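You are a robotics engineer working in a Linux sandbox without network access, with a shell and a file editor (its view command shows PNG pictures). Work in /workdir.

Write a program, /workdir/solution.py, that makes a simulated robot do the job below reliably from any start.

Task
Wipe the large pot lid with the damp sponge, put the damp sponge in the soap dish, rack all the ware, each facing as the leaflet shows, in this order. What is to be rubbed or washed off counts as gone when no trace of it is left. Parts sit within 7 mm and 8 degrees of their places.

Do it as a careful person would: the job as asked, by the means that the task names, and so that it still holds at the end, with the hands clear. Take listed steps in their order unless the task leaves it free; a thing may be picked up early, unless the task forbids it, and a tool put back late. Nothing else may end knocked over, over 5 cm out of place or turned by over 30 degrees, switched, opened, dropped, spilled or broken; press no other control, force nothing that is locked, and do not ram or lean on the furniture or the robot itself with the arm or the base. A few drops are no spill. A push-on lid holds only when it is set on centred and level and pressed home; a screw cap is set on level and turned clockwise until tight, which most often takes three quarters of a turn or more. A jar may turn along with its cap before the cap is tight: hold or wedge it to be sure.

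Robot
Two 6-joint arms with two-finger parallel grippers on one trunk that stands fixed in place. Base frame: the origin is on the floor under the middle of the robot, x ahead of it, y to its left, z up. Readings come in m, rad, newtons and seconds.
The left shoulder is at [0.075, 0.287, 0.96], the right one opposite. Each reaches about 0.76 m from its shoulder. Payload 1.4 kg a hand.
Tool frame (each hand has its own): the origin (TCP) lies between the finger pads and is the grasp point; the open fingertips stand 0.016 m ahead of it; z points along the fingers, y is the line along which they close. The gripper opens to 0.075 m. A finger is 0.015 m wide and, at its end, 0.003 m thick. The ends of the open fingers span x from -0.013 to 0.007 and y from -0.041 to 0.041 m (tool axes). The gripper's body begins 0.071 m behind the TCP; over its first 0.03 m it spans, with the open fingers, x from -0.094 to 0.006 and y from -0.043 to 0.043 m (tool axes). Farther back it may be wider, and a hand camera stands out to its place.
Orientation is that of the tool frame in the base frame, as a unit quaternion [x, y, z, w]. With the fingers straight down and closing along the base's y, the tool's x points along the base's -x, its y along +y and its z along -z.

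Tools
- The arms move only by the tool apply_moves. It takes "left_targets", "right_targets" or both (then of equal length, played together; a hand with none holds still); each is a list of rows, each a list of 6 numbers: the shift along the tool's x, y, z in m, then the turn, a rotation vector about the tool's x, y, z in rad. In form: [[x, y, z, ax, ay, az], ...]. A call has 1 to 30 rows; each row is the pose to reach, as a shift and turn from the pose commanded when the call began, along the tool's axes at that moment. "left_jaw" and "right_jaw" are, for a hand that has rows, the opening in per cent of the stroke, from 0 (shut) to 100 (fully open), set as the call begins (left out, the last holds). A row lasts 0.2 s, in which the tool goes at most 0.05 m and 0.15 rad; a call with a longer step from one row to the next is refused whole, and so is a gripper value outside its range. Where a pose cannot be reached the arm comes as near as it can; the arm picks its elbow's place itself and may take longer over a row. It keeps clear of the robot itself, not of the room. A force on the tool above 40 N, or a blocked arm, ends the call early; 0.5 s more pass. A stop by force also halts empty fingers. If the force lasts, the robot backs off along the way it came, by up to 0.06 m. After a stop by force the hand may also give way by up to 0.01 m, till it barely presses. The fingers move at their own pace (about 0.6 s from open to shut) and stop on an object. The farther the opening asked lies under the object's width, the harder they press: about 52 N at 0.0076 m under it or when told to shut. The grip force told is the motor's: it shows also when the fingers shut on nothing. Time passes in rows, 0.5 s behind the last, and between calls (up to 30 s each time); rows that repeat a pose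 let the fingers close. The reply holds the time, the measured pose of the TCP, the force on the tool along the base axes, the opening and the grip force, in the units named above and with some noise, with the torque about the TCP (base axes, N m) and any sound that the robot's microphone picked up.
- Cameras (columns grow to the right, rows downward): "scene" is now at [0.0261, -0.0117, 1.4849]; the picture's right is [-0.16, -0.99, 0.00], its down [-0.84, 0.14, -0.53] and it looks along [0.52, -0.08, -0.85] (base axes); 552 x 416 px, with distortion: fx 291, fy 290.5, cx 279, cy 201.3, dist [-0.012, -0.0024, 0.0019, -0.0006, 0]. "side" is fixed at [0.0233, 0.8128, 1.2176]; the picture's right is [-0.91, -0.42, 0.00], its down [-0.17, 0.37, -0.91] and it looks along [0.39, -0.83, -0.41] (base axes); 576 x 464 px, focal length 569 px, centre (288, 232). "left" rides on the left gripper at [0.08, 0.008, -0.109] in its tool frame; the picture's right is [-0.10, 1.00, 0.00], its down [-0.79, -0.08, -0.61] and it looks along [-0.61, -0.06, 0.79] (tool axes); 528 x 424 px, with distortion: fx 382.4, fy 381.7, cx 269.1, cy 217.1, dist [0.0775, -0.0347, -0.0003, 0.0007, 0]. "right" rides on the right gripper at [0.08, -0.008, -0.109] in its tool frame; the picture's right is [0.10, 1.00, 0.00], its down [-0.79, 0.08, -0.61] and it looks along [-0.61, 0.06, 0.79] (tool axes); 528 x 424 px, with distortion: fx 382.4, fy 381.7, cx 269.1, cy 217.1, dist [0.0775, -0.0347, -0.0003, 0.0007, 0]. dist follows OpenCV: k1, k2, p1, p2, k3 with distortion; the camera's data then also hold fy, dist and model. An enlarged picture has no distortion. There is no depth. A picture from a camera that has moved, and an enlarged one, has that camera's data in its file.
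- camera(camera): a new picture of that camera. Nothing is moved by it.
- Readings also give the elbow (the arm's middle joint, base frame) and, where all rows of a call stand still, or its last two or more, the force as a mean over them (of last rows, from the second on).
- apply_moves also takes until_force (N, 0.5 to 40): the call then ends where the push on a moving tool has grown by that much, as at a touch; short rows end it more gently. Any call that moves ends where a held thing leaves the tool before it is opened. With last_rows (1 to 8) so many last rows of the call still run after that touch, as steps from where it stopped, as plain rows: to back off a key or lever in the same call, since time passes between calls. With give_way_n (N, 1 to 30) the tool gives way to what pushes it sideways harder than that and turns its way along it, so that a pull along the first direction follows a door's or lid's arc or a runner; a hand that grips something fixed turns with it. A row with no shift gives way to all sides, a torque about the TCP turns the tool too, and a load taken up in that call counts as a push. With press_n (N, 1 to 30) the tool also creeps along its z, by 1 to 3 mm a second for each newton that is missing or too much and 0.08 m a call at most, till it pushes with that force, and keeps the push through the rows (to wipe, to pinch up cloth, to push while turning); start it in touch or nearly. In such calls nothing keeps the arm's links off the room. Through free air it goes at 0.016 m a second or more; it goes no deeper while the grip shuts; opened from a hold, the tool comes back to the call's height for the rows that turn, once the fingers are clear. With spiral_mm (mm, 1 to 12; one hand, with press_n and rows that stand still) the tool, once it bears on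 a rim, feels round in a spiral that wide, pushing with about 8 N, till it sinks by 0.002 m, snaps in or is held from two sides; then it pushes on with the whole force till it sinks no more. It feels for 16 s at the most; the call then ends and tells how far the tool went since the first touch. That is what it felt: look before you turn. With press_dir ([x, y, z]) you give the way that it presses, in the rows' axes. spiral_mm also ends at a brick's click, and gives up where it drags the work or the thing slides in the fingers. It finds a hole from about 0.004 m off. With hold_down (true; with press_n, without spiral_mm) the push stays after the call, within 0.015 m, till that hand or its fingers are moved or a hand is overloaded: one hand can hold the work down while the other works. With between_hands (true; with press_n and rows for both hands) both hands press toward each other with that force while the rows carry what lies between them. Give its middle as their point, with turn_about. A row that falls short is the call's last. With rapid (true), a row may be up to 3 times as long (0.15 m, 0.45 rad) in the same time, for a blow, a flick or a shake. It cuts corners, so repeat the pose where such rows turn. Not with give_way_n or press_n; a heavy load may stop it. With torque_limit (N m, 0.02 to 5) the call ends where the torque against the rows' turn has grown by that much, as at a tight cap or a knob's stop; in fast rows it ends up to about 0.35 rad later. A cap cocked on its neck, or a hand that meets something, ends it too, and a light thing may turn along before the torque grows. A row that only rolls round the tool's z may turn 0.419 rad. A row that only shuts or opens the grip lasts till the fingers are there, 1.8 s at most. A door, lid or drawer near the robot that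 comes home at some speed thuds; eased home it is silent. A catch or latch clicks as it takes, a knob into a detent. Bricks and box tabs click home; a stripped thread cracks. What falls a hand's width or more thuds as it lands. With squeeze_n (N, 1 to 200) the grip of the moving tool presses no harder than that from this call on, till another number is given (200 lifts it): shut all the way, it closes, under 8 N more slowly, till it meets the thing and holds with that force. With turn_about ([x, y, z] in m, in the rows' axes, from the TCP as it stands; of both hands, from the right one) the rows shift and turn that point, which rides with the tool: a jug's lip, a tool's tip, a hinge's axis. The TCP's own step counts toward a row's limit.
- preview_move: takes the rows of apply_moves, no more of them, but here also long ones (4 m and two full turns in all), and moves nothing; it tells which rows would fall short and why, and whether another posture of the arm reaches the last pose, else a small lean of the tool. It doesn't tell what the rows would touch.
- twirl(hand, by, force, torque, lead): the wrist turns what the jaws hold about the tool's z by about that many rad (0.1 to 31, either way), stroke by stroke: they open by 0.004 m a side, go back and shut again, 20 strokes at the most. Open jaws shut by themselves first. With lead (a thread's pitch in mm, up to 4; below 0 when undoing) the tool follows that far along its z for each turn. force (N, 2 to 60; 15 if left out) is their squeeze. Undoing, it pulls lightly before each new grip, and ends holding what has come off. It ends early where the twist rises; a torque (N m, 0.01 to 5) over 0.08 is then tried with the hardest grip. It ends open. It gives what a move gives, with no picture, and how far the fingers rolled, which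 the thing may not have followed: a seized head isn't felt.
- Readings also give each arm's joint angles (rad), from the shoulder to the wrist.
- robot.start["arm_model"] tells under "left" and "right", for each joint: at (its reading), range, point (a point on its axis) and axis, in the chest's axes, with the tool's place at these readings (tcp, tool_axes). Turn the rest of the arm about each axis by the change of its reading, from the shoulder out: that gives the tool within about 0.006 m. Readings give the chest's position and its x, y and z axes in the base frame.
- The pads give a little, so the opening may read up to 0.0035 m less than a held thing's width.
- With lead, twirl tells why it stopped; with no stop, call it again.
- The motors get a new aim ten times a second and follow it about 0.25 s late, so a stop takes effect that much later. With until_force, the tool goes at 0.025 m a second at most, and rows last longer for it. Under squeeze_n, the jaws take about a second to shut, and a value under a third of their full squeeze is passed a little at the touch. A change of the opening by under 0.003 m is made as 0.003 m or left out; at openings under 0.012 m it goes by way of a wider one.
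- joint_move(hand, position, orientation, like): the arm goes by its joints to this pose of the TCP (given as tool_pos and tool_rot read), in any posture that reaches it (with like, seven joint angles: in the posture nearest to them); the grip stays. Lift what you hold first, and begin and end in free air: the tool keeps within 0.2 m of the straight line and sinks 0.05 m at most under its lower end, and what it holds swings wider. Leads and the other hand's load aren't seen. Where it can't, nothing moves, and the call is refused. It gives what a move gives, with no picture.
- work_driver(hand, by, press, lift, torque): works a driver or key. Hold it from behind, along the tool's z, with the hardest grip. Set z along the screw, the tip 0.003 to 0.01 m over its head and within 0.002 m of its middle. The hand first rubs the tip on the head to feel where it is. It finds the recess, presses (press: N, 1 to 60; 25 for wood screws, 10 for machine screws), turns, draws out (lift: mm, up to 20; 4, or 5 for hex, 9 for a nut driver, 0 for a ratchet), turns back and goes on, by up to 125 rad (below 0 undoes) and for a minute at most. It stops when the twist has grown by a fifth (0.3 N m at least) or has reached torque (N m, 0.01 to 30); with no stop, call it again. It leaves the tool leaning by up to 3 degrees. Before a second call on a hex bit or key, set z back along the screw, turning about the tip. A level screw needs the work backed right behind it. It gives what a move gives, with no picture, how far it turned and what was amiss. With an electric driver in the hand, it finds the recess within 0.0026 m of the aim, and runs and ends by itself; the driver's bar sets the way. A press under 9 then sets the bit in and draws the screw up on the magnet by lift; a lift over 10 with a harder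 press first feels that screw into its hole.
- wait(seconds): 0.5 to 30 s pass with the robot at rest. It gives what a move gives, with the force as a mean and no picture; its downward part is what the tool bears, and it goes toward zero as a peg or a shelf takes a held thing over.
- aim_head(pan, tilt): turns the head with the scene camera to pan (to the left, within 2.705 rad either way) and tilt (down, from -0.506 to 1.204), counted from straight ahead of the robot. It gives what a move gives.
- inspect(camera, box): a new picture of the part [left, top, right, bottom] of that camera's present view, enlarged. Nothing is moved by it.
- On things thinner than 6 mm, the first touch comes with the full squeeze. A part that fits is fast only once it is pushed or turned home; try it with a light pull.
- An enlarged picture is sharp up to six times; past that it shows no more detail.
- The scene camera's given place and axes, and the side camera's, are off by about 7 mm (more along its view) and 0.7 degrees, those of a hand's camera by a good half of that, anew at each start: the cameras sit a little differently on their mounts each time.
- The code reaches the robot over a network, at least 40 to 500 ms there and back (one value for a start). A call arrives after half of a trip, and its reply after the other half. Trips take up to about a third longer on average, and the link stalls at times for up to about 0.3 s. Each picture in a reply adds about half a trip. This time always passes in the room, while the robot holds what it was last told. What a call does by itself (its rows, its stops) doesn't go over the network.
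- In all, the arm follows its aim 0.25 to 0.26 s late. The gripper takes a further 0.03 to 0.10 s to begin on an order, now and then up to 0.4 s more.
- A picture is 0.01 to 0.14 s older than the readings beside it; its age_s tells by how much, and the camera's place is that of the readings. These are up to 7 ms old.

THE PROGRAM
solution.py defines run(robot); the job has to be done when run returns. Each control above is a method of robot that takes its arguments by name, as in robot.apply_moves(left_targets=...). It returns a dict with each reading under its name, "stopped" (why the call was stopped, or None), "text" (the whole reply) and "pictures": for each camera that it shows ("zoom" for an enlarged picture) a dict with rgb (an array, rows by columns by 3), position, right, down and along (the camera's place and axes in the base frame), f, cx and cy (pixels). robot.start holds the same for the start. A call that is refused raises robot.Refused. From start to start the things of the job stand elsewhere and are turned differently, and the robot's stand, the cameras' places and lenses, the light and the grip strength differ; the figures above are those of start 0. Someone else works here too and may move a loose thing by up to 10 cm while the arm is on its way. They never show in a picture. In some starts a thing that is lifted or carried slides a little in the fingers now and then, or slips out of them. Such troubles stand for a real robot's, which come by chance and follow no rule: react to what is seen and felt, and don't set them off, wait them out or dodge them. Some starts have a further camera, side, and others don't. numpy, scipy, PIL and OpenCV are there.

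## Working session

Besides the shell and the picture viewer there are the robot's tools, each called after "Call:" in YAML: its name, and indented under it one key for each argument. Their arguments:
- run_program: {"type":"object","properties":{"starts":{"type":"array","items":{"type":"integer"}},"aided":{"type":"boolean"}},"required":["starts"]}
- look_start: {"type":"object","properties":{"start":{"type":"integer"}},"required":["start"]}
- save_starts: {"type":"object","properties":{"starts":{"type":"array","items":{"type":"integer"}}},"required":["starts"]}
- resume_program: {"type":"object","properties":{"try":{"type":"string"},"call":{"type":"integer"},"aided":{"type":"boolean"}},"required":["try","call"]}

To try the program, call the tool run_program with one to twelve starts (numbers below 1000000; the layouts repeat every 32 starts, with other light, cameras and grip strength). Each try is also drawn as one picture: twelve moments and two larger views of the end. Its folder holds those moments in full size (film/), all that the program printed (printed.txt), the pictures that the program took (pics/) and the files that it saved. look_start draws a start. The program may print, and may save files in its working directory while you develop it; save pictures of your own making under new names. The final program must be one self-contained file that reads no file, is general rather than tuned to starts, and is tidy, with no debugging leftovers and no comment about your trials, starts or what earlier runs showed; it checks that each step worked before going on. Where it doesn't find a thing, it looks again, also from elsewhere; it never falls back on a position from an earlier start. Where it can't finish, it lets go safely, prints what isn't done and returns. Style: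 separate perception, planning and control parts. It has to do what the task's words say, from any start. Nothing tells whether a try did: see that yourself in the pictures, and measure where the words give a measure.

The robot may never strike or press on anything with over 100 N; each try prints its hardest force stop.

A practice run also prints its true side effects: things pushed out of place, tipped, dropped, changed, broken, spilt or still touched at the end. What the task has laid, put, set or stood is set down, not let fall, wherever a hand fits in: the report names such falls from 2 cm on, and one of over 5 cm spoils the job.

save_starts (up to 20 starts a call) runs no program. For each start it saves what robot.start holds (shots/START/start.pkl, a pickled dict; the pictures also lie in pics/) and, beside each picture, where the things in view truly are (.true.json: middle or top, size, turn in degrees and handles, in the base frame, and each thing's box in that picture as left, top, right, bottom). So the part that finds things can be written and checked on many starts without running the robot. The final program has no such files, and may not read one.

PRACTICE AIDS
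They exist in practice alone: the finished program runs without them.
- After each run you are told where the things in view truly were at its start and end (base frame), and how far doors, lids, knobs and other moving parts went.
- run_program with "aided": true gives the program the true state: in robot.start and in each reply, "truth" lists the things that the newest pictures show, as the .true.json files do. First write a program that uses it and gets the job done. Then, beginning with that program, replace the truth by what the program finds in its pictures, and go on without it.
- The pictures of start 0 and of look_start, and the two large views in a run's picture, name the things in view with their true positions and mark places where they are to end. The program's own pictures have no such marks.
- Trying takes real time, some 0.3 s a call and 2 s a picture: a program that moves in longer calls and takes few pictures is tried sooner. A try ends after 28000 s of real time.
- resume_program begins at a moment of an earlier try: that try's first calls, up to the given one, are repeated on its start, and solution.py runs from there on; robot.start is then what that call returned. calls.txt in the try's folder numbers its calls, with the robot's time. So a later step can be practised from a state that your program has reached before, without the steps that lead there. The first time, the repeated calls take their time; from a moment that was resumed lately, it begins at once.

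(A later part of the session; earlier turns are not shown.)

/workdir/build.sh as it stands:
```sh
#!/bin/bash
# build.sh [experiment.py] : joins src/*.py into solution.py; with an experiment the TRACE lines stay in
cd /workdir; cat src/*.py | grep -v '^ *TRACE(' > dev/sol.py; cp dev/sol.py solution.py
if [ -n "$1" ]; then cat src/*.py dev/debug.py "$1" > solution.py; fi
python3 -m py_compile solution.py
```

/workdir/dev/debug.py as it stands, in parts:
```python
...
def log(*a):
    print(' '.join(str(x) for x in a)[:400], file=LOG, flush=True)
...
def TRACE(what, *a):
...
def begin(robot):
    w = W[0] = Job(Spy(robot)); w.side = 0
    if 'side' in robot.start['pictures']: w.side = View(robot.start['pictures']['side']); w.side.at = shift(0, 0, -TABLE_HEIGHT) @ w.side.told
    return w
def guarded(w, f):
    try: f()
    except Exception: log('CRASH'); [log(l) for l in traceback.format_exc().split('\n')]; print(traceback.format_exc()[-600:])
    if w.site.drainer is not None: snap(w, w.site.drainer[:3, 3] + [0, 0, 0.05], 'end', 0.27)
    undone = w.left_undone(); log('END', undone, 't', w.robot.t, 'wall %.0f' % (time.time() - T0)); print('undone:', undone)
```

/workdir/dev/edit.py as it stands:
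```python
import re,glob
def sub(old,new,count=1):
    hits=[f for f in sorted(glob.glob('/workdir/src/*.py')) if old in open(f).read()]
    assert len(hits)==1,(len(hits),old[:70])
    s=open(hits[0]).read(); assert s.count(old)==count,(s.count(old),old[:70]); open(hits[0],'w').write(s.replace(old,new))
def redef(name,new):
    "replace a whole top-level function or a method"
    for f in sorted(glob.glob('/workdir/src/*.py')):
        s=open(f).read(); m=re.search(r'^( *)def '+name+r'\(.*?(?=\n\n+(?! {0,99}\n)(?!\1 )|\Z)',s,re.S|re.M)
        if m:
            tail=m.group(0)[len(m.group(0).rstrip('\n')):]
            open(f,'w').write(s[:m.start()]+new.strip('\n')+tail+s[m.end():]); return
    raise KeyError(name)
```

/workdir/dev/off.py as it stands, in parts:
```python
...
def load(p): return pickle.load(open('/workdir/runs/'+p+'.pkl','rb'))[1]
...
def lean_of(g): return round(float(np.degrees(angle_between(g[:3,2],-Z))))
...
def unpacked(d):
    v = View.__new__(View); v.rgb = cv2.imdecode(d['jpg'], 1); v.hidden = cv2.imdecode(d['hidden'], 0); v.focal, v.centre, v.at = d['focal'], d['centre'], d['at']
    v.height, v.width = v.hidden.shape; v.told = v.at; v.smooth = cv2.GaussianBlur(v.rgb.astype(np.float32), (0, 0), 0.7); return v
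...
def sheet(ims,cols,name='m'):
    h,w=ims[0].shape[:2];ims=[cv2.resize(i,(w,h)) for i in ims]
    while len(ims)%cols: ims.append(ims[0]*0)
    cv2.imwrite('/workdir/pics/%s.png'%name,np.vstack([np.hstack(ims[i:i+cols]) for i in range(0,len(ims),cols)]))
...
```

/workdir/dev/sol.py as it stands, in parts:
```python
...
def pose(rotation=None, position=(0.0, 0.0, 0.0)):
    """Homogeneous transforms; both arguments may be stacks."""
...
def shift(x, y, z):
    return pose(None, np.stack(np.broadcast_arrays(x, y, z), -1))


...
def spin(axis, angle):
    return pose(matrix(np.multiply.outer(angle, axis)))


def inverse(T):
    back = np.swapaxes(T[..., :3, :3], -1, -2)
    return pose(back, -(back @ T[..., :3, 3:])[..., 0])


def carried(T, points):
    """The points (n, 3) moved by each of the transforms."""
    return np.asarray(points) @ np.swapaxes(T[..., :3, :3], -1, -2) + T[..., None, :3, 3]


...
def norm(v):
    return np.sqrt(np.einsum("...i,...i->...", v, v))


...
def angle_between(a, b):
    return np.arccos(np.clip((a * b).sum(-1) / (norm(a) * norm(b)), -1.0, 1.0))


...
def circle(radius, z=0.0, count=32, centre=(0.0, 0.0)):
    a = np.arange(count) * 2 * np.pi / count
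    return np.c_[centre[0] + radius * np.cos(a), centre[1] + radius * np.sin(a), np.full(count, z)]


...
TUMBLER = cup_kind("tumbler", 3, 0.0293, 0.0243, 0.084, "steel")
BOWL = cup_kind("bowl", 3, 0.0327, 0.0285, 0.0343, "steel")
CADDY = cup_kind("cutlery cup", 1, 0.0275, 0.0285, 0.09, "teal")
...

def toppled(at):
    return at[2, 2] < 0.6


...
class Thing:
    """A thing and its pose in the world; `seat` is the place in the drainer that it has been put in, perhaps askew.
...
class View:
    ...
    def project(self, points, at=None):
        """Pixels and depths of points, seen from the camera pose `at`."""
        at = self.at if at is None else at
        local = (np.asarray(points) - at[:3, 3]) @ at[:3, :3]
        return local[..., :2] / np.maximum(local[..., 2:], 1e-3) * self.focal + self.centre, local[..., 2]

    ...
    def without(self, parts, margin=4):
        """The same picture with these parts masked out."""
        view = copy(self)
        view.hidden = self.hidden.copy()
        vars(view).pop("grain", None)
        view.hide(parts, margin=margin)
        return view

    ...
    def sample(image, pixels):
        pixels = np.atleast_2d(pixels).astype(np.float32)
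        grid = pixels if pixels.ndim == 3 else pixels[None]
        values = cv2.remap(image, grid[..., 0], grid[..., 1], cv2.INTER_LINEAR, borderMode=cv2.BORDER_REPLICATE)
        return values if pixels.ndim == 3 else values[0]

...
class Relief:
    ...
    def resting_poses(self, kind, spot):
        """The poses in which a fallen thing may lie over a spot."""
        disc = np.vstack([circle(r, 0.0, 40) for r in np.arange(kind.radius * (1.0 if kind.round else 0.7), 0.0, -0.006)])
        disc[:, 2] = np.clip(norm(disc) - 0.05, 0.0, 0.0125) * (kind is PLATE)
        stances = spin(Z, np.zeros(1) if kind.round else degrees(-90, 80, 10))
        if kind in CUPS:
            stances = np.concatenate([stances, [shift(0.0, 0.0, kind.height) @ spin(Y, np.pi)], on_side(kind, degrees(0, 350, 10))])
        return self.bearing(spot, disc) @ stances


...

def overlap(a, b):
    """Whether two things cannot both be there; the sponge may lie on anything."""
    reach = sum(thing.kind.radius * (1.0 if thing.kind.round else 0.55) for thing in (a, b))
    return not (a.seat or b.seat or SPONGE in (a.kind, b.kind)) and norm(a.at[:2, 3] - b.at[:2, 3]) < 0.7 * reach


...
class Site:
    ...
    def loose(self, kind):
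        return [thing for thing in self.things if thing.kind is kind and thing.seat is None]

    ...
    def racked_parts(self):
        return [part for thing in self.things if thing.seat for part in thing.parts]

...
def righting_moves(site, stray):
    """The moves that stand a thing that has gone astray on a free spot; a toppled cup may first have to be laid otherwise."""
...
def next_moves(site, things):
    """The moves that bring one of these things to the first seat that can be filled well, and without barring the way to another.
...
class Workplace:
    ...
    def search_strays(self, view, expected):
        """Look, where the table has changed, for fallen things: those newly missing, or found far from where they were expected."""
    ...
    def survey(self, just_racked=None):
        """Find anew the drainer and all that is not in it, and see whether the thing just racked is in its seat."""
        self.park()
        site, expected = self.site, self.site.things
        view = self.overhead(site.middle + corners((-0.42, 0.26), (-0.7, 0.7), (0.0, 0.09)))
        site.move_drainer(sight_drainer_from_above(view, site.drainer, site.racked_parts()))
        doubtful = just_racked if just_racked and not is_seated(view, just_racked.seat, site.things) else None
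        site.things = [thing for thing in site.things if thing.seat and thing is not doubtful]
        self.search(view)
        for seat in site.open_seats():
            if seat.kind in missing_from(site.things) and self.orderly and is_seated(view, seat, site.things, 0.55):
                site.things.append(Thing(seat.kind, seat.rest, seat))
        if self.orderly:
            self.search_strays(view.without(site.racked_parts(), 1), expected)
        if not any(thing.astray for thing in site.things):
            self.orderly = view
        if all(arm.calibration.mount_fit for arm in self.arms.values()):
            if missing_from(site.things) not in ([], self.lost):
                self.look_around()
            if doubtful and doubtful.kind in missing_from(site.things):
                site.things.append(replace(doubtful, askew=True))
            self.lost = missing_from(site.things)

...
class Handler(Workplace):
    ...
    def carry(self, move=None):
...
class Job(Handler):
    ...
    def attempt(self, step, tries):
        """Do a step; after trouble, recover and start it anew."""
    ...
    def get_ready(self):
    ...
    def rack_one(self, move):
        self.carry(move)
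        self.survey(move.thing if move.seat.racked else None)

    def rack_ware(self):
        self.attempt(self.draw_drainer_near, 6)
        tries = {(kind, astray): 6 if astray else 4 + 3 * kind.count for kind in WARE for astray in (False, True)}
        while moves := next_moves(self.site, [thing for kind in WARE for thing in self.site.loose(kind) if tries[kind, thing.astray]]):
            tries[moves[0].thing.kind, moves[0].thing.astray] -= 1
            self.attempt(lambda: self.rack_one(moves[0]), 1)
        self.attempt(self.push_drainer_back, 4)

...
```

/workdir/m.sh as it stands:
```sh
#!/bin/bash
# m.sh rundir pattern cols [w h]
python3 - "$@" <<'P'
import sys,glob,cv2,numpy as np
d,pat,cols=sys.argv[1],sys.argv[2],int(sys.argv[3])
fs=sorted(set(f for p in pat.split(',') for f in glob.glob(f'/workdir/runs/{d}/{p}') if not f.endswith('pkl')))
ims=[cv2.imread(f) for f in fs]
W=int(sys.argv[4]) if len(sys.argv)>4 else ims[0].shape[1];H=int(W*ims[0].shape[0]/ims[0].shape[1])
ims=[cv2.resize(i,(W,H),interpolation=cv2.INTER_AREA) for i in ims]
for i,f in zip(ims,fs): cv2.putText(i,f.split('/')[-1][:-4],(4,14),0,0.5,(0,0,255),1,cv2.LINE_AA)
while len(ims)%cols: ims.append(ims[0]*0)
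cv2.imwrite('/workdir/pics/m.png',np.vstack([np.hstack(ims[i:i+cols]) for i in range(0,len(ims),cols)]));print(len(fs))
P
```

```bash
cd /workdir && for r in runs/058_*; do echo $r; grep -hE "DROP|SLANT|SLID|TROUBLE|END|NOT SEATED|CRASH|MOVE" $r/log.txt | cut -c1-110; done
```

```text
runs/058_start169
MOVE right tumbler [ 350.2 -139.    -0. ] to [559.5 -95.4  15.3] merit 2.83 lean 30 t 116 c56 w121 p13
DROP tumbler 4 12 [ 468.8 -104.8   98.4]
TROUBLE dropped t 138 c70 w142 p13 <lambda>>rack_one>carry>put>go>dropping
MOVE left tumbler [ 380.1 -135.5   29. ] to [554.9 385.3  29.2] merit 1.66 lean 90 t 147 c92 w172 p24
SLANT -0.38
MOVE right tumbler [ 311.8 -313.7   -0. ] to [559.5 -95.4  15.3] merit 2.83 lean 30 t 199 c130 w248 p37
SLID
TROUBLE the tumbler is not where it was t 220 c134 w263 p37 <lambda>>rack_one>carry>take>high>grasp>look_close
MOVE left tumbler [553.5 381.5  29. ] to [560.  385.4   0. ] merit 1.64 lean 40 t 230 c156 w295 p51
SLANT -0.50
TROUBLE the fingers do not get round the tumbler t 263 c168 w322 p53 <lambda>>rack_one>carry>take>high>grasp
MOVE left tumbler [553.7 381.6  28.9] to [560.  385.4   0. ] merit 1.49 lean 40 t 273 c191 w351 p64
SLANT 0.38
MOVE right tumbler [ 347.6 -231.4   -0. ] to [559.5 -95.4  15.3] merit 2.83 lean 30 t 330 c232 w421 p69
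MOVE right tumbler [ 289.9 -396.5   -0. ] to [ 557.2 -172.6   15.3] merit 2.94 lean 20 t 378 c271 w482 p73
MOVE left tumbler [558.7 383.9  -0. ] to [280.  165.4   0. ] merit 2.94 lean 20 t 421 c310 w540 p78
MOVE right tumbler [280.1 166.3  -0. ] to [ 554.9 -249.7   15.3] merit 2.94 lean 20 t 472 c354 w604 p82
MOVE right cutlery cup [ 407.7 -603.9   -0. ] to [ 649.3 -175.3   15.3] merit 2.83 lean 30 t 526 c397 w674 p85
DROP cutlery cup 3 17 [ 522.  -508.3   68.5]
TROUBLE dropped t 552 c415 w699 p85 <lambda>>rack_one>carry>put>go>dropping
MOVE right cutlery cup [ 520.1 -570.1   42.6] to [ 296.8 -313.8   27.5] merit 0.78 lean 135 t 560 c437 w724 p9
SLANT -0.26
MOVE right cutlery cup [ 303.  -318.6   27.6] to [ 349.4 -314.6    0. ] merit 1.81 lean 60 t 613 c479 w801 p10
SLANT -0.50
MOVE right cutlery cup [ 350.6 -311.7   -0. ] to [ 649.3 -175.3   15.3] merit 2.83 lean 30 t 662 c521 w866 p10
SLID
END ['putting the sponge in the soap dish', 'racking a large lid', 'racking a small lid', 'racking a plate', '
runs/058_start171
MOVE left tumbler [440.9 -95.9  -0. ] to [648.  -33.5  15.3] merit 2.61 lean 50 t 138 c62 w140 p14
DROP tumbler 4 10 [577.5 -76.7  85.8]
TROUBLE dropped t 163 c80 w164 p14 <lambda>>rack_one>carry>put>go>dropping
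MOVE left tumbler [523.7 -67.1  50.5] to [345.8 237.4   0. ] merit 2.01 lean 50 t 175 c103 w187 p20
SLANT 0.46
MOVE right tumbler [344.7 236.8  -0. ] to [647.9 -33.5  15.3] merit 2.61 lean 50 t 225 c142 w253 p25
SLID
MOVE right tumbler [ 408.6 -285.6   -0. ] to [ 648.8 -110.6   15.3] merit 2.61 lean 50 t 276 c186 w319 p28
MOVE right tumbler [ 400.1 -194.3   -0. ] to [ 649.7 -187.8   15.3] merit 2.72 lean 40 t 317 c221 w373 p32
MOVE right cutlery cup [ 419.8 -539.3   -0. ] to [ 741.1 -109.5   15.3] merit 2.13 lean 55 t 358 c256 w426 p35
DROP cutlery cup 8 21 [ 655.4 -347.4   99.5]
TROUBLE dropped t 380 c268 w450 p35 <lambda>>rack_one>carry>put>go>dropping
MOVE right cutlery cup [ 558.1 -392.4   26.2] to [ 485.2 -392.6    0. ] merit 1.66 lean 40 t 389 c290 w478 p48
SLANT -0.50
MOVE right cutlery cup [ 484.8 -390.    -0. ] to [ 741.  -109.5   15.3] merit 2.14 lean 55 t 477 c341 w580 p57
SLID
END ['putting the sponge in the soap dish', 'racking a large lid', 'racking a small lid', 'racking a plate', '
runs/058_start173
MOVE right tumbler [ 341.4 -329.5   -0. ] to [559.  -62.8  15.3] merit 2.83 lean 30 t 127 c57 w128 p13
DROP tumbler 4 14 [ 477.  -253.   108.7]
TROUBLE dropped t 149 c72 w149 p13 <lambda>>rack_one>carry>put>go>dropping
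MOVE right tumbler [ 401.9 -309.3   29.5] to [ 276.2 -561.8    0. ] merit 1.45 lean 60 t 159 c94 w178 p21
SLANT -0.26
MOVE right tumbler [ 349.2 -126.3   -0. ] to [559.  -62.8  15.3] merit 2.83 lean 30 t 225 c138 w257 p26
SLID
MOVE right tumbler [ 320.8 -229.8   -0. ] to [ 562.  -139.9   15.3] merit 2.83 lean 30 t 277 c178 w323 p30
TROUBLE the tumbler is not in the fingers t 310 c194 w346 p30 <lambda>>rack_one>carry>take>check_grip
MOVE right tumbler [ 322.4 -229.3   -0. ] to [ 562.  -139.9   15.3] merit 2.83 lean 30 t 321 c217 w371 p33
MOVE right tumbler [ 276. -557.    0.] to [ 564.9 -217.    15.3] merit 2.83 lean 30 t 372 c256 w435 p37
MOVE right cutlery cup [ 393.1 -561.6   -0. ] to [ 654.1 -136.3   15.3] merit 2.72 lean 40 t 427 c296 w503 p40
DROP cutlery cup 4 17 [ 538.7 -454.3   75. ]
TROUBLE dropped t 458 c312 w530 p40 <lambda>>rack_one>carry>put>go>dropping
MOVE right cutlery cup [ 325.8 -704.4   26.7] to [ 345.6 -561.8    0. ] merit 1.74 lean 40 t 467 c334 w561 p50
SLANT 0.50
MOVE right cutlery cup [ 346.1 -558.9   -0. ] to [ 654.1 -136.3   15.3] merit 2.72 lean 40 t 531 c380 w642 p55
SLID
END ['putting the sponge in the soap dish', 'racking a large lid', 'racking a small lid', 'racking a plate', '
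runs/058_start175
MOVE right tumbler [ 354.2 -266.3   -0. ] to [605.6 -33.7  15.3] merit 2.72 lean 40 t 119 c56 w124 p14
DROP tumbler 4 16 [ 483.7 -221.1  103.3]
TROUBLE dropped t 142 c71 w146 p14 <lambda>>rack_one>carry>put>go>dropping
MOVE right tumbler [389.7 -73.   -0. ] to [605.6 -33.7  15.3] merit 2.72 lean 40 t 151 c93 w174 p23
SLID
MOVE right tumbler [ 401.5 -242.6   29. ] to [ 317.2 -322.8    0. ] merit 1.19 lean 50 t 209 c136 w249 p33
SLANT 0.38
MOVE right tumbler [ 342.  -180.3   -0. ] to [ 607.3 -110.8   15.3] merit 2.72 lean 40 t 262 c174 w313 p38
MOVE right tumbler [ 316. -320.   -0.] to [ 609.  -188.    15.3] merit 2.72 lean 40 t 310 c215 w374 p42
MOVE right cutlery cup [ 420.8 -548.8   -0. ] to [ 699.5 -108.8   15.3] merit 2.61 lean 50 t 358 c256 w432 p45
DROP cutlery cup 9 21 [ 629.4 -357.1   72.9]
TROUBLE dropped t 389 c275 w463 p46 <lambda>>rack_one>carry>put>go>dropping
MOVE right cutlery cup [ 612.1 -424.    20.9] to [ 356.6 -178.1   27.5] merit 1.76 lean 105 t 399 c297 w491 p5
SLANT 0.50
MOVE right cutlery cup [354.7 -89.   26.9] to [ 386.6 -112.8    0. ] merit 1.48 lean 60 t 455 c336 w578 p74
SLANT 0.38
MOVE right cutlery cup [ 385.9 -111.    -0. ] to [ 699.5 -108.8   15.3] merit 2.61 lean 50 t 520 c379 w657 p79
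SLID
TROUBLE the cutlery cup does not go into its place t 564 c407 w719 p79 <lambda>>rack_one>carry>put
MOVE right cutlery cup [ 406.  -110.4   -0. ] to [ 699.5 -108.8   15.3] merit 2.57 lean 50 t 588 c438 w762 p82
END ['putting the sponge in the soap dish', 'racking a large lid', 'racking a small lid', 'racking a plate', '
```

```bash
cd /workdir && for r in runs/058_*; do echo $r; awk '/^SLID/{p=1} /^survey/{p=0} p' $r/log.txt | grep -E "fit held|  in |TROUBLE" | sed -E 's/F \[[^]]*\] miss \[[^]]*\]//' | cut -c1-100; done; ./m.sh '058_start1*' 'd*_end.jpg' 2 800
```

```text
runs/058_start169
TROUBLE the tumbler is not where it was t 220 c134 w263 p37 <lambda>>rack_one>carry>take>high>grasp>
   fit held cutlery cup 0.76 [ 5.7 -0.1  9.   1.5 -3.2  0.6] d069
  in cutlery cup open 56.0  ['3.1'] t 694 c541 w906 p108
  in cutlery cup open 56.0  ['4.3'] t 695 c542 w909 p108
  in cutlery cup open 56.0  ['2.6'] t 697 c543 w913 p108
  in cutlery cup open 56.0  ['2.9'] t 699 c544 w920 p108
runs/058_start171
   fit held tumbler 0.49 [  5.3   0.1   9.7  -9.8 -47.6   3.1] d015
  in tumbler open 50.6  ['4.3'] t 266 c167 w298 p25
   fit held cutlery cup 0.84 [ 9.5 -0.1  7.  -0.5 19.2  0.1] d047
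  in cutlery cup open 56.9  ['2.0'] t 504 c362 w617 p57
  in cutlery cup open 56.9  ['5.3'] t 506 c363 w620 p57
  in cutlery cup open 56.9  ['2.8'] t 507 c364 w626 p57
  in cutlery cup open 56.9  ['2.9'] t 509 c365 w631 p57
runs/058_start173
   fit held tumbler 0.77 [ 5.8  0.5 12.6  0.7 23.   0.1] d015
  in tumbler open 49.8  ['2.4'] t 268 c160 w301 p27
   fit held cutlery cup 0.81 [  7.3  -0.3   9.1   0.7 -17.2  -0.1] d043
  in cutlery cup open 56.6  ['4.6'] t 569 c399 w682 p55
  in cutlery cup open 56.6  ['4.7'] t 571 c400 w684 p55
  in cutlery cup open 56.6  ['5.3'] t 573 c401 w688 p55
  in cutlery cup open 56.6  ['3.8'] t 574 c402 w694 p55
runs/058_start175
   fit held tumbler 0.69 [ 6.3  0.1  8.7  1.8  6.8 -0.6] d011
  in tumbler open 50.4  ['1.6'] t 199 c118 w221 p23
   fit held cutlery cup 0.82 [11.5 -0.5  7.3 10.5 48.2 -3. ] d046
  in cutlery cup open 55.2  ['1.3'] t 556 c399 w697 p79
  in cutlery cup open 55.2  ['3.0'] t 557 c400 w700 p79
  in cutlery cup open 55.2  ['15.2'] t 560 c402 w710 p79
TROUBLE the cutlery cup does not go into its place t 564 c407 w719 p79 <lambda>>rack_one>carry>put
   fit held cutlery cup 0.91 [  4.6   0.7  -4.9 -10.8  91.7   4.2] d049
  in cutlery cup open 55.2  ['0.3'] t 579 c420 w744 p80
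4
```

View /workdir/pics/m.png

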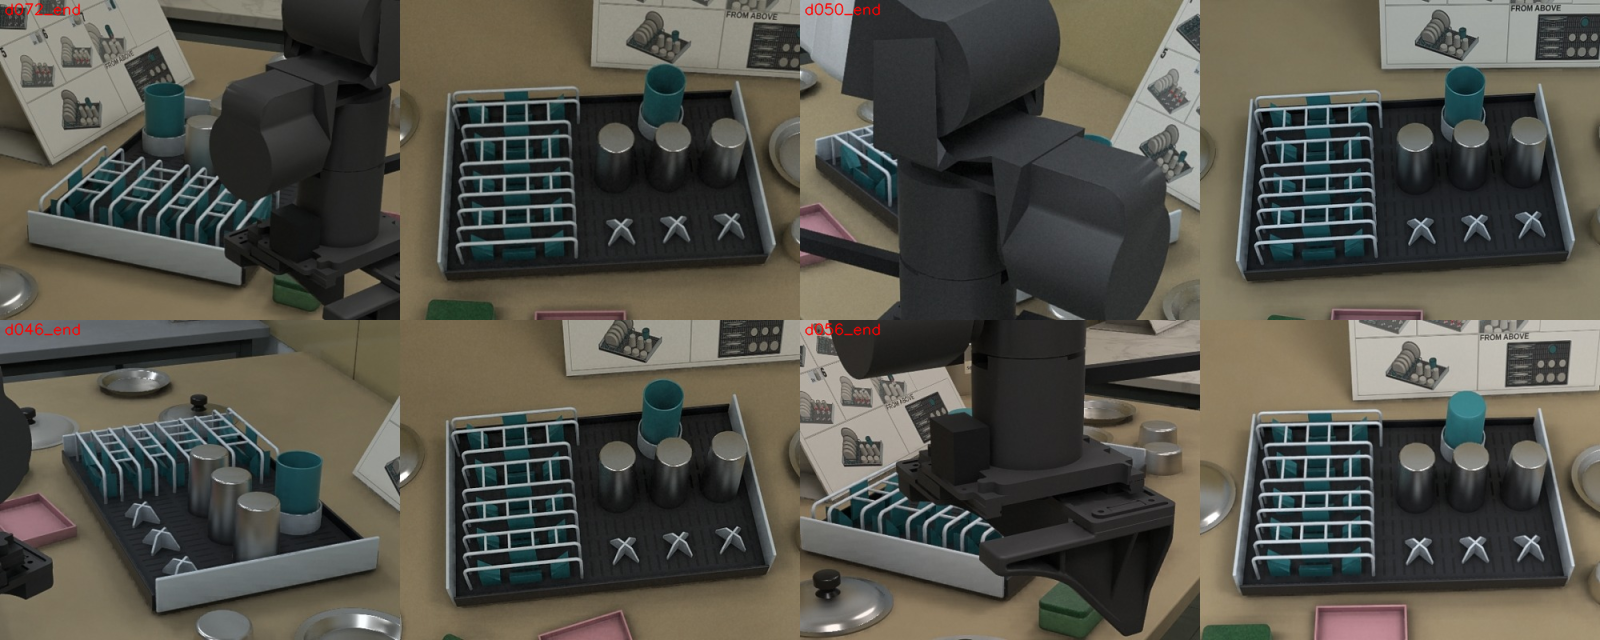

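```bash
cd /workdir/dev && export OMP_NUM_THREADS=1 && cat > cupends.py <<'E'
import sys, glob, os, cv2, numpy as np
tiles=[]
for b in sys.argv[1:]:
  for run in sorted(glob.glob(f'/workdir/runs/{b}_*')):
    fs=sorted(glob.glob(run+'/pics/*_zoom.png'),key=lambda p:int(os.path.basename(p).split('_')[0]))[-20:]
    best=(0,None,None)
    for f in fs:
        im=cv2.imread(f);t=cv2.GaussianBlur(np.log(im.astype(np.float32)+5),(0,0),2)@[0.5,0.5,-1]
        d=cv2.distanceTransform(np.pad((t>np.percentile(t,60)+0.45).astype(np.uint8),1),cv2.DIST_L2,3)
        a=(d>0.6*d.max()).sum()*d.max()
        if d.max()>12 and a>best[0]: best=(a,im,np.argwhere(d>0.6*d.max()).mean(0))
    if best[1] is None: print('none',run);continue
    y,x=best[2];t=cv2.getRectSubPix(best[1],(200,200),(float(x),float(y)))
    cv2.putText(t,os.path.basename(run),(2,14),0,0.5,(0,0,255),1);tiles.append(t)
while len(tiles)%8: tiles.append(tiles[0]*0)
cv2.imwrite('/workdir/pics/m.png',np.vstack([np.hstack(tiles[i:i+8]) for i in range(0,len(tiles),8)]))
E
python3 cupends.py 055 056 058
```

```text
(no output)
```

View /workdir/pics/m.png

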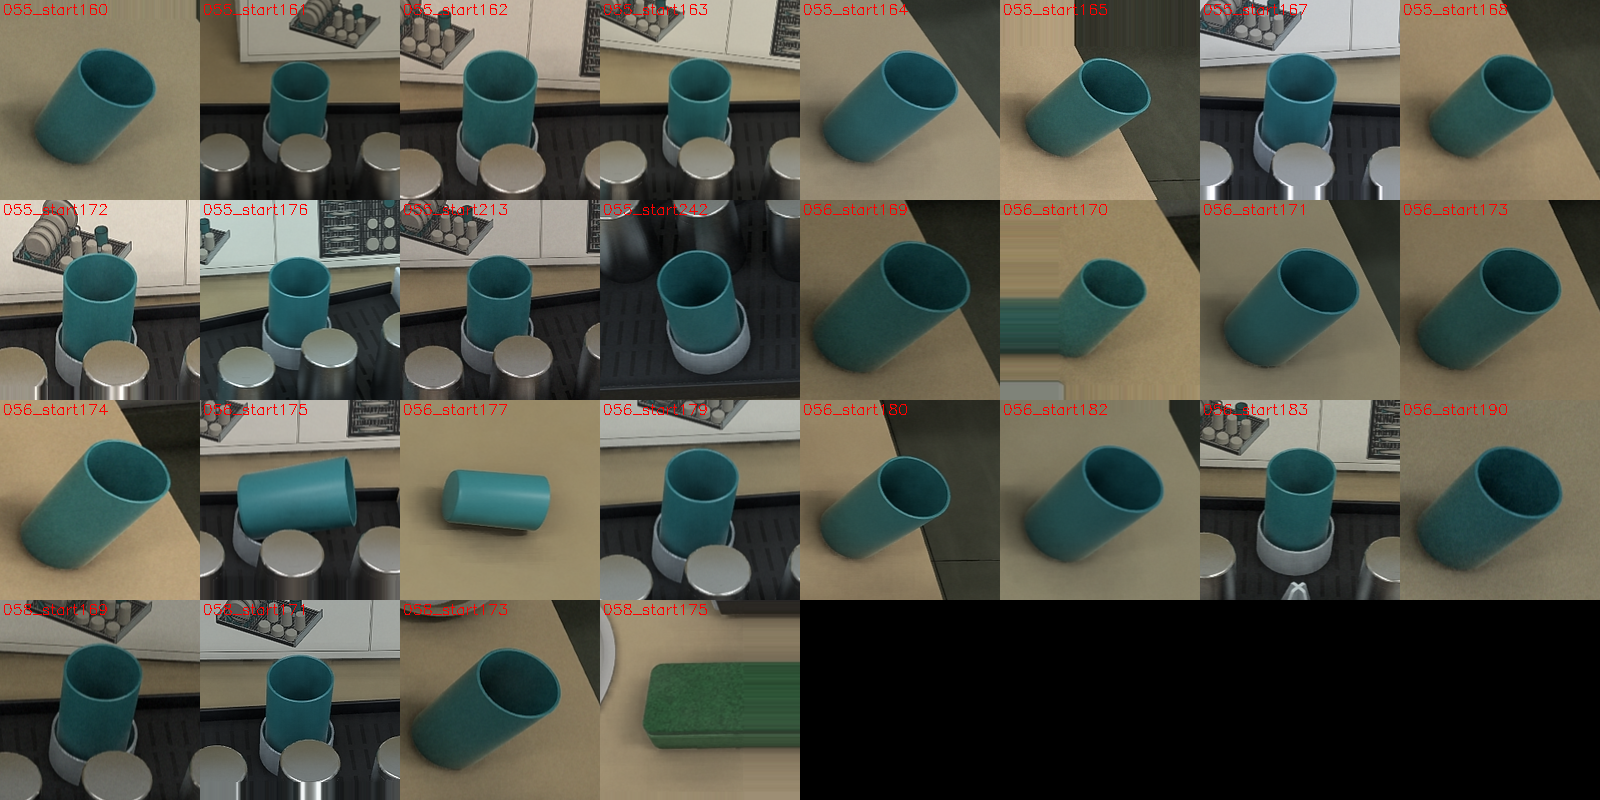

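```bash
cd /workdir/dev && export OMP_NUM_THREADS=1 && cat > t8.py <<'E'
from off import *
def cue(view,at):
    toward=np.arctan2(*(view.at[1::-1,3]-at[1::-1,3]))
    at=pose(None,at[:3,3])@spin(Z,toward)
    top=np.vstack([circle(r,CADDY.height,12) for r in (0.006,0.012,0.018)])
    wall=np.vstack([circle(CADDY.radius,z,24)[np.arange(-3,4)] for z in (0.05,0.06,0.07)])
    a,b=(np.log(view.sample(view.smooth,view.project(carried(at,p))[0])[:,1:].mean(1)) for p in (top,wall))
    return np.median(a)-np.median(b),a.std()
out=[]
for run in sorted(glob.glob('../runs/0[345]*')):
    fs=sorted(glob.glob(run+'/d*_survey.pkl'));seen=[]
    for f in fs:
        d=pickle.load(open(f,'rb'))
        for n,at,seat in d['things']:
            if n=='cutlery cup' and at[2,2]>0.9 and not any(norm(at[:3,3]-p)<0.02 for p in seen):
                seen.append(at[:3,3]);v=unpacked(d['view'])
                if v.width>600:
                    u=v.project(at[:3,3]+0.05*Z)[0];out.append((*cue(v,at),seat,f[8:-11],cv2.resize(cv2.getRectSubPix(v.rgb,(130,130),tuple(map(float,u)))[:,:,::-1],(200,200))))
out.sort(key=lambda o:-o[0]);print(len(out),np.percentile([o[0] for o in out],(0,10,50,90)),np.percentile([o[1] for o in out],(0,10,50,90)))
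for o in out[:16]: print('%.2f %.3f'%o[:2],o[2:4])
sheet([o[4] for o in out[:16]],8)
E
python3 t8.py
```

```text
199 [-0.6  -0.45 -0.37 -0.11] [0.01 0.11 0.14 0.24]
0.38 0.007 (True, '058_start175/d055')
0.35 0.009 (False, '058_start175/d043')
0.34 0.009 (False, '058_start175/d050')
-0.06 0.135 (True, '045_start122/d134')
-0.06 0.158 (True, '053_start148/d092')
-0.07 0.136 (True, '053_start154/d096')
-0.07 0.130 (True, '041_start64/d087')
-0.07 0.138 (True, '045_start99/d067')
-0.08 0.131 (True, '053_start153/d086')
-0.09 0.130 (True, '039_start33/d115')
-0.09 0.149 (True, '041_start72/d081')
-0.09 0.114 (True, '054_start85/d114')
-0.10 0.140 (True, '041_start74/d093')
-0.10 0.143 (True, '041_start71/d082')
-0.10 0.126 (True, '052_start143/d126')
-0.10 0.119 (True, '054_start21/d112')
```

View /workdir/pics/m.png

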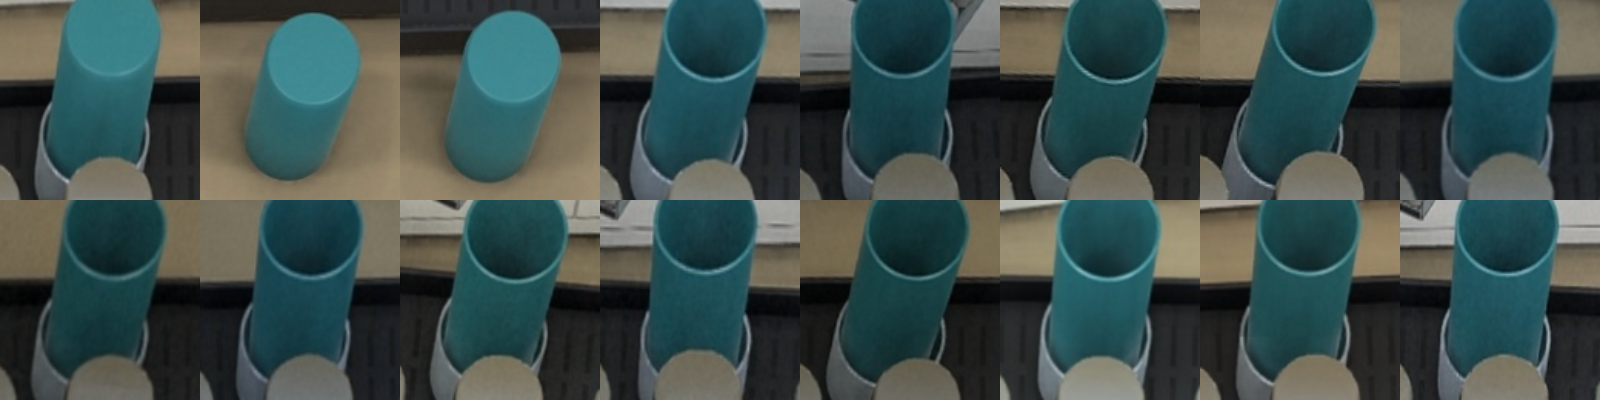

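```bash
cd /workdir/dev && export OMP_NUM_THREADS=1 && cat > t9.py <<'E'
from off import *
def cue(view,at):
    camera=(inverse(at)@view.at)[:3,3];end=CADDY.height*(camera[2]>0)
    top=np.vstack([circle(r,end,12) for r in (0.006,0.012,0.018)])
    a=np.log(view.sample(cv2.blur(view.smooth,(3,3)),view.project(carried(at,top))[0])[:,1:].mean(1))
    return (abs(camera[2]-0.045)-0.045)/norm(camera-end*Z),a.std(),np.subtract(*np.percentile(a,(75,25))),bool(end)
out=[];stand=[]
for run in sorted(glob.glob('../runs/0[345]*')):
    fs=sorted(glob.glob(run+'/d*_survey.pkl'));seen=[]
    for f in fs:
        d=pickle.load(open(f,'rb'))
        for n,at,seat in d['things']:
            if n=='cutlery cup' and not seat and not any(norm(at[:3,3]-p)<0.02 for p in seen):
                seen.append(at[:3,3]);v=unpacked(d['view']);c=cue(v,at)
                if at[2,2]>0.9: stand.append(c[1:3]);continue
                u=v.project(carried(at,[0.045*Z])[0])[0];im=cv2.resize(cv2.getRectSubPix(v.rgb,(150,150),tuple(map(float,u)))[:,:,::-1],(260,260))
                cv2.putText(im,'%.2f %.3f %.3f %s'%c,(2,16),0,0.55,(0,0,255),2);cv2.putText(im,f[8:-11],(2,250),0,0.5,(0,0,255),1);out.append(im)
print(np.sort(np.array(stand),axis=0)[:8].T*100)
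sheet(out,6)
E
python3 t9.py
```

```text
[[ 0.75  0.78  9.99 10.33 10.42 10.57 10.62 10.66]
 [ 0.95  1.28 10.9  11.61 11.72 11.82 11.91 11.96]]
```

View /workdir/pics/m.png

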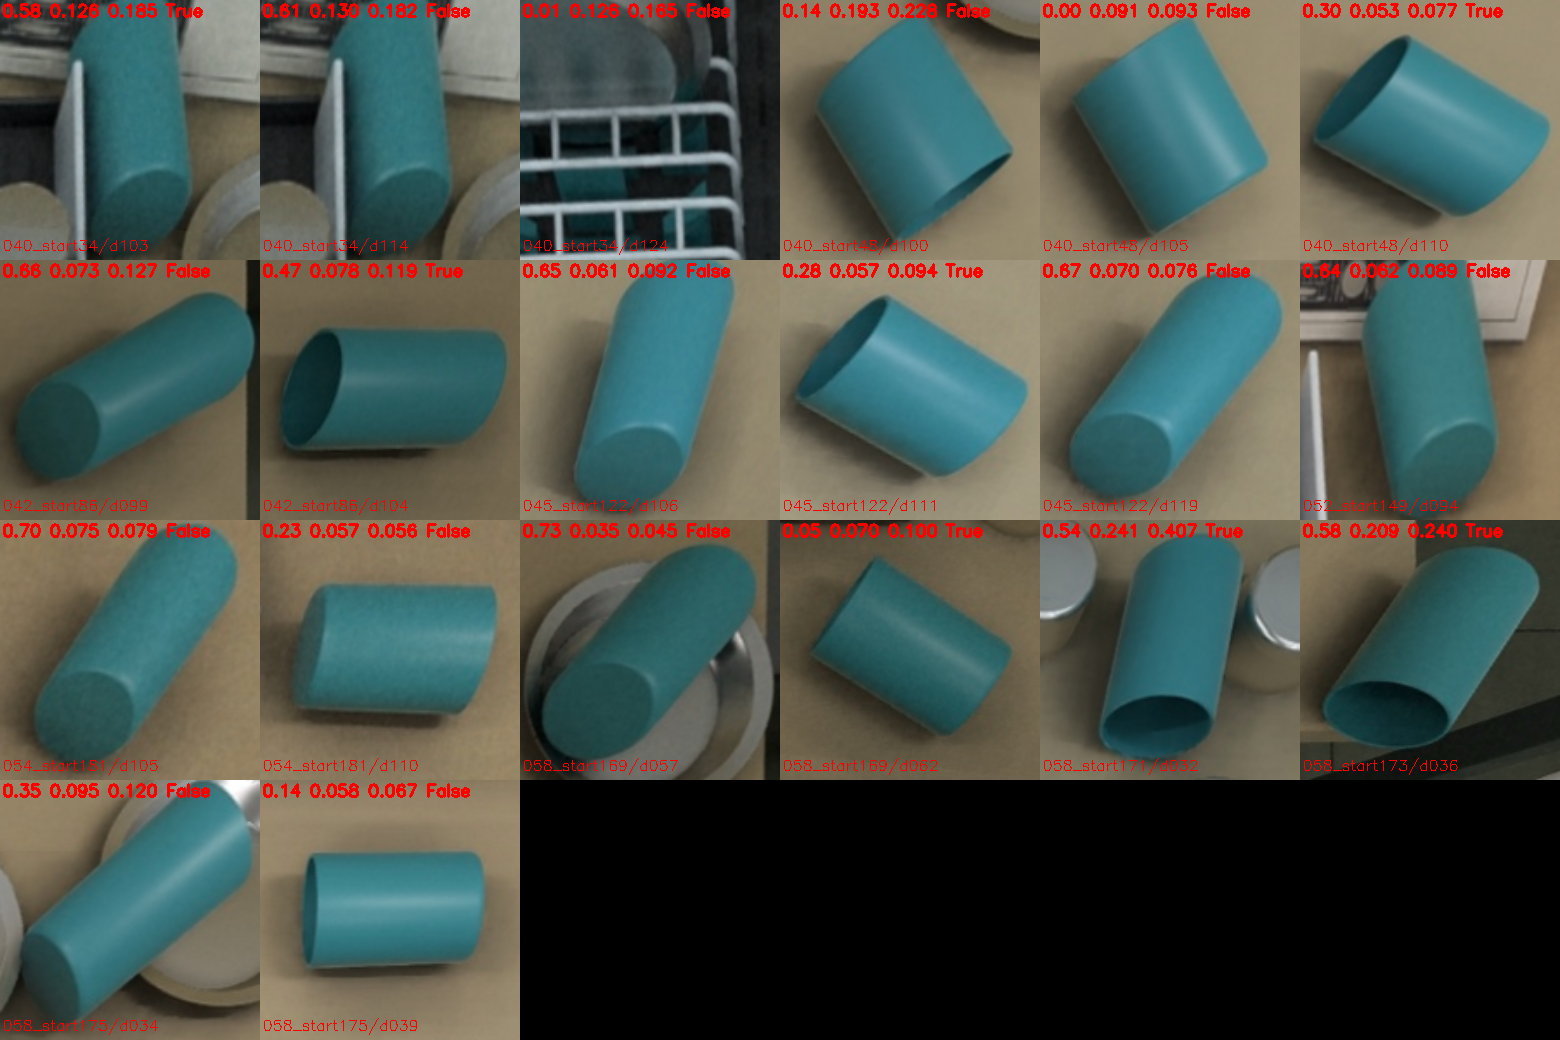

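```bash
cd /workdir/dev && export OMP_NUM_THREADS=1 && cat > e.py <<'E'
from edit import *
sub('''def toppled(at):''','''def end_for_end(cup):
    return shift(0.0, 0.0, cup.height) @ spin(Y, np.pi)


def toppled(at):''')
sub("[shift(0.0, 0.0, kind.height) @ spin(Y, np.pi)], on_side","[end_for_end(kind)], on_side")
sub('''def overlap(a, b):''','''def is_end_for_end(view, at, earlier):
    """Whether the cutlery cup, whose two ends have much the same outline, is truly the other way round than in this pose.

    Seen from above, its bottom is bright and even, and its inside is not.  Seen from the side, it points as it did earlier.
    """
    if abs(at[2, 2]) < 0.9:
        side_on = abs(np.cos(angle_between(at[:3, 2], view.at[:3, 3] - carried(at, [CADDY.height / 2 * Z])[0]))) < 0.27
        return side_on and any(old.kind is CADDY and old.at[:3, 2] @ at[:3, 2] < -0.7 for old in earlier)
    spots = np.vstack([np.zeros(3)] + [circle(r, CADDY.height, 12) for r in (0.006, 0.012, 0.018)])
    pixels = view.project(carried(at @ end_for_end(CADDY) if toppled(at) else at, spots))[0]
    wall, *top = np.log(view.sample(cv2.blur(view.smooth, (3, 3)), pixels)[:, 1:].mean(1) + 1)
    return (np.std(top) < 0.05 and np.mean(top) > wall + 0.05) != toppled(at)


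def overlap(a, b):''')
sub('''            self.search_strays(view.without(site.racked_parts(), 1), expected)
''','''            self.search_strays(view.without(site.racked_parts(), 1), expected)
        for cup in site.loose(CADDY):
            if is_end_for_end(view, cup.at, expected):
                cup.at, cup.astray = cup.at @ end_for_end(CADDY), True
                TRACE("pull", "END FOR END")
''')
sub("6 if astray else 4 + 3 * kind.count","8 if astray else 4 + 3 * kind.count")
E
python3 e.py && cd .. && ./build.sh && cd dev && cat > t10.py <<'E'
from off import *
n=0
for run in sorted(glob.glob('../runs/0[345]*')):
    fs=sorted(glob.glob(run+'/d*_survey.pkl'));old=[]
    for f in fs if '058' in run else fs[::3]:
        d=pickle.load(open(f,'rb'))
        for k,at,seat in d['things']:
            if k=='cutlery cup' and not seat:
                v=unpacked(d['view']);n+=1
                if v.width>600 and is_end_for_end(v,at,[]): print(f)
                if v.width>600 and at[2,2]>0.9 and not is_end_for_end(v,at@end_for_end(CADDY),[]): print('rev',f)
print(n)
E
cat > t11.py <<'E'
from off import *
fs=sorted(glob.glob('../runs/052_start145/c*.pkl'),key=lambda f:int(f.split('/c')[-1][:-4]))
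site=load(fs[-1][8:-4]).site
site.things=[t for t in site.things if t.kind is not CADDY];cup=Thing(CADDY,None,astray=True);site.things.append(cup)
for p in [(0.38,-0.11),(0.35,-0.4),(0.5,-0.45),(0.62,-0.45),(0.35,-0.62)]:
    cup.at=shift(*p,0.)@end_for_end(CADDY);t=time.time()
    print(p,[(m.hand,round(float(m.merit),1),lean_of(m.hold),m.seat.at[:2,3]) for m in righting_moves(site,cup)],round(time.time()-t,1))
E
python3 t10.py & python3 t11.py; wait
```

```text
../runs/058_start175/d043_survey.pkl
rev ../runs/058_start175/d043_survey.pkl
../runs/058_start175/d050_survey.pkl
rev ../runs/058_start175/d050_survey.pkl
509
(0.38, -0.11) [('right', 3.0, 135, array([ 0.4 , -0.17])), ('left', 3.0, 50, array([ 0.39, -0.15]))] 8.8
(0.35, -0.4) [('right', 2.8, 120, array([ 0.34, -0.45])), ('right', 3.0, 60, array([ 0.32, -0.43]))] 5.8
(0.5, -0.45) [('right', 2.3, 120, array([ 0.52, -0.49])), ('right', 3.0, 60, array([ 0.53, -0.43]))] 3.5
(0.62, -0.45) [('right', 2.8, 120, array([ 0.44, -0.49])), ('right', 3.0, 60, array([ 0.6 , -0.43]))] 3.1
(0.35, -0.62) [('right', 3.0, 120, array([ 0.34, -0.61])), ('right', 3.0, 60, array([ 0.32, -0.57]))] 5.7
```

```bash
cd /workdir/dev && cat > flips.py <<'E'
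def run(robot):
    w = begin(robot); w.wiped = True
    def go():
        w.get_ready(); site = w.site
        for kind in (CADDY, TUMBLER, BOWL):
            t = min(site.loose(kind), key=lambda t: t.at[1, 3]); t.at = t.at @ end_for_end(kind); t.astray = True
            for _ in range(3):
                if t.astray and (moves := righting_moves(site, t)): w.attempt(lambda: w.carry(moves[0]), 1)
            log('FLIPPED', kind.name, t.at[:3, 3] * 1000); where = t.at[:3, 3]; w.survey()
            for _ in range(6):
                t = next((t for t in site.loose(kind) if t.astray), None) or min(site.loose(kind), key=lambda t: norm(t.at[:3, 3] - where))
                log('SEEN', t.astray, t.at[:3, 2] * 100); moves = next_moves(site, [t])
                if not moves: break
                where = moves[0].seat.at[:3, 3]; w.attempt(lambda: w.rack_one(moves[0]), 1)
                if any(t.kind is kind and t.seat for t in site.things): break
    guarded(w, go)
E
cd .. && ./build.sh dev/flips.py
```

```text
(no output)
```

Call:
run_program:
  starts: [49,177,174]

```text
start 49: the program ran to its end; ended at 1022 s after 579 calls; force stops 0; side effects: none; picture: runs/059_start49/film.png
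truly, at the start (base frame, m): 
truly, at the end (base frame, m): 
Trouble: the bowl is not where it was.
Trouble: the bowl is not where it was.
undone: ['putting the sponge in the soap dish', 'racking a large lid', 'racking a small lid', 'racking a plate', 'racking a plate', 'racking a plate', 'racking a tumbler', 'racking a tumbler', 'racking a bowl', 'racking a bowl']

start 177: the program ran to its end; ended at 1067 s after 625 calls; force stops 0; side effects: none; picture: runs/059_start177/film.png
truly, at the start (base frame, m): 
truly, at the end (base frame, m): 
Trouble: there is no way to the place of the tumbler.
Trouble: the tumbler is not where it was.
Trouble: the tumbler is not where it was.
Trouble: the fingers do not get round the tumbler.
Trouble: the bowl is not where it was.
Trouble: the bowl is not where it was.
Trouble: the bowl is not in the fingers.
undone: ['putting the sponge in the soap dish', 'racking a large lid', 'racking a small lid', 'racking a plate', 'racking a plate', 'racking a plate', 'racking a tumbler', 'racking a tumbler', 'racking a bowl', 'racking a bowl']

start 174: the program ran to its end; ended at 942 s after 748 calls; force stops 0; side effects: none; picture: runs/059_start174/film.png
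truly, at the start (base frame, m): 
truly, at the end (base frame, m): 
Trouble: there is no way to the place of the bowl.
Trouble: the bowl is not where it was.
Trouble: the bowl is not where it was.
undone: ['putting the sponge in the soap dish', 'racking a large lid', 'racking a small lid', 'racking a plate', 'racking a plate', 'racking a plate', 'racking a tumbler', 'racking a tumbler', 'racking a bowl', 'racking a bowl']
```

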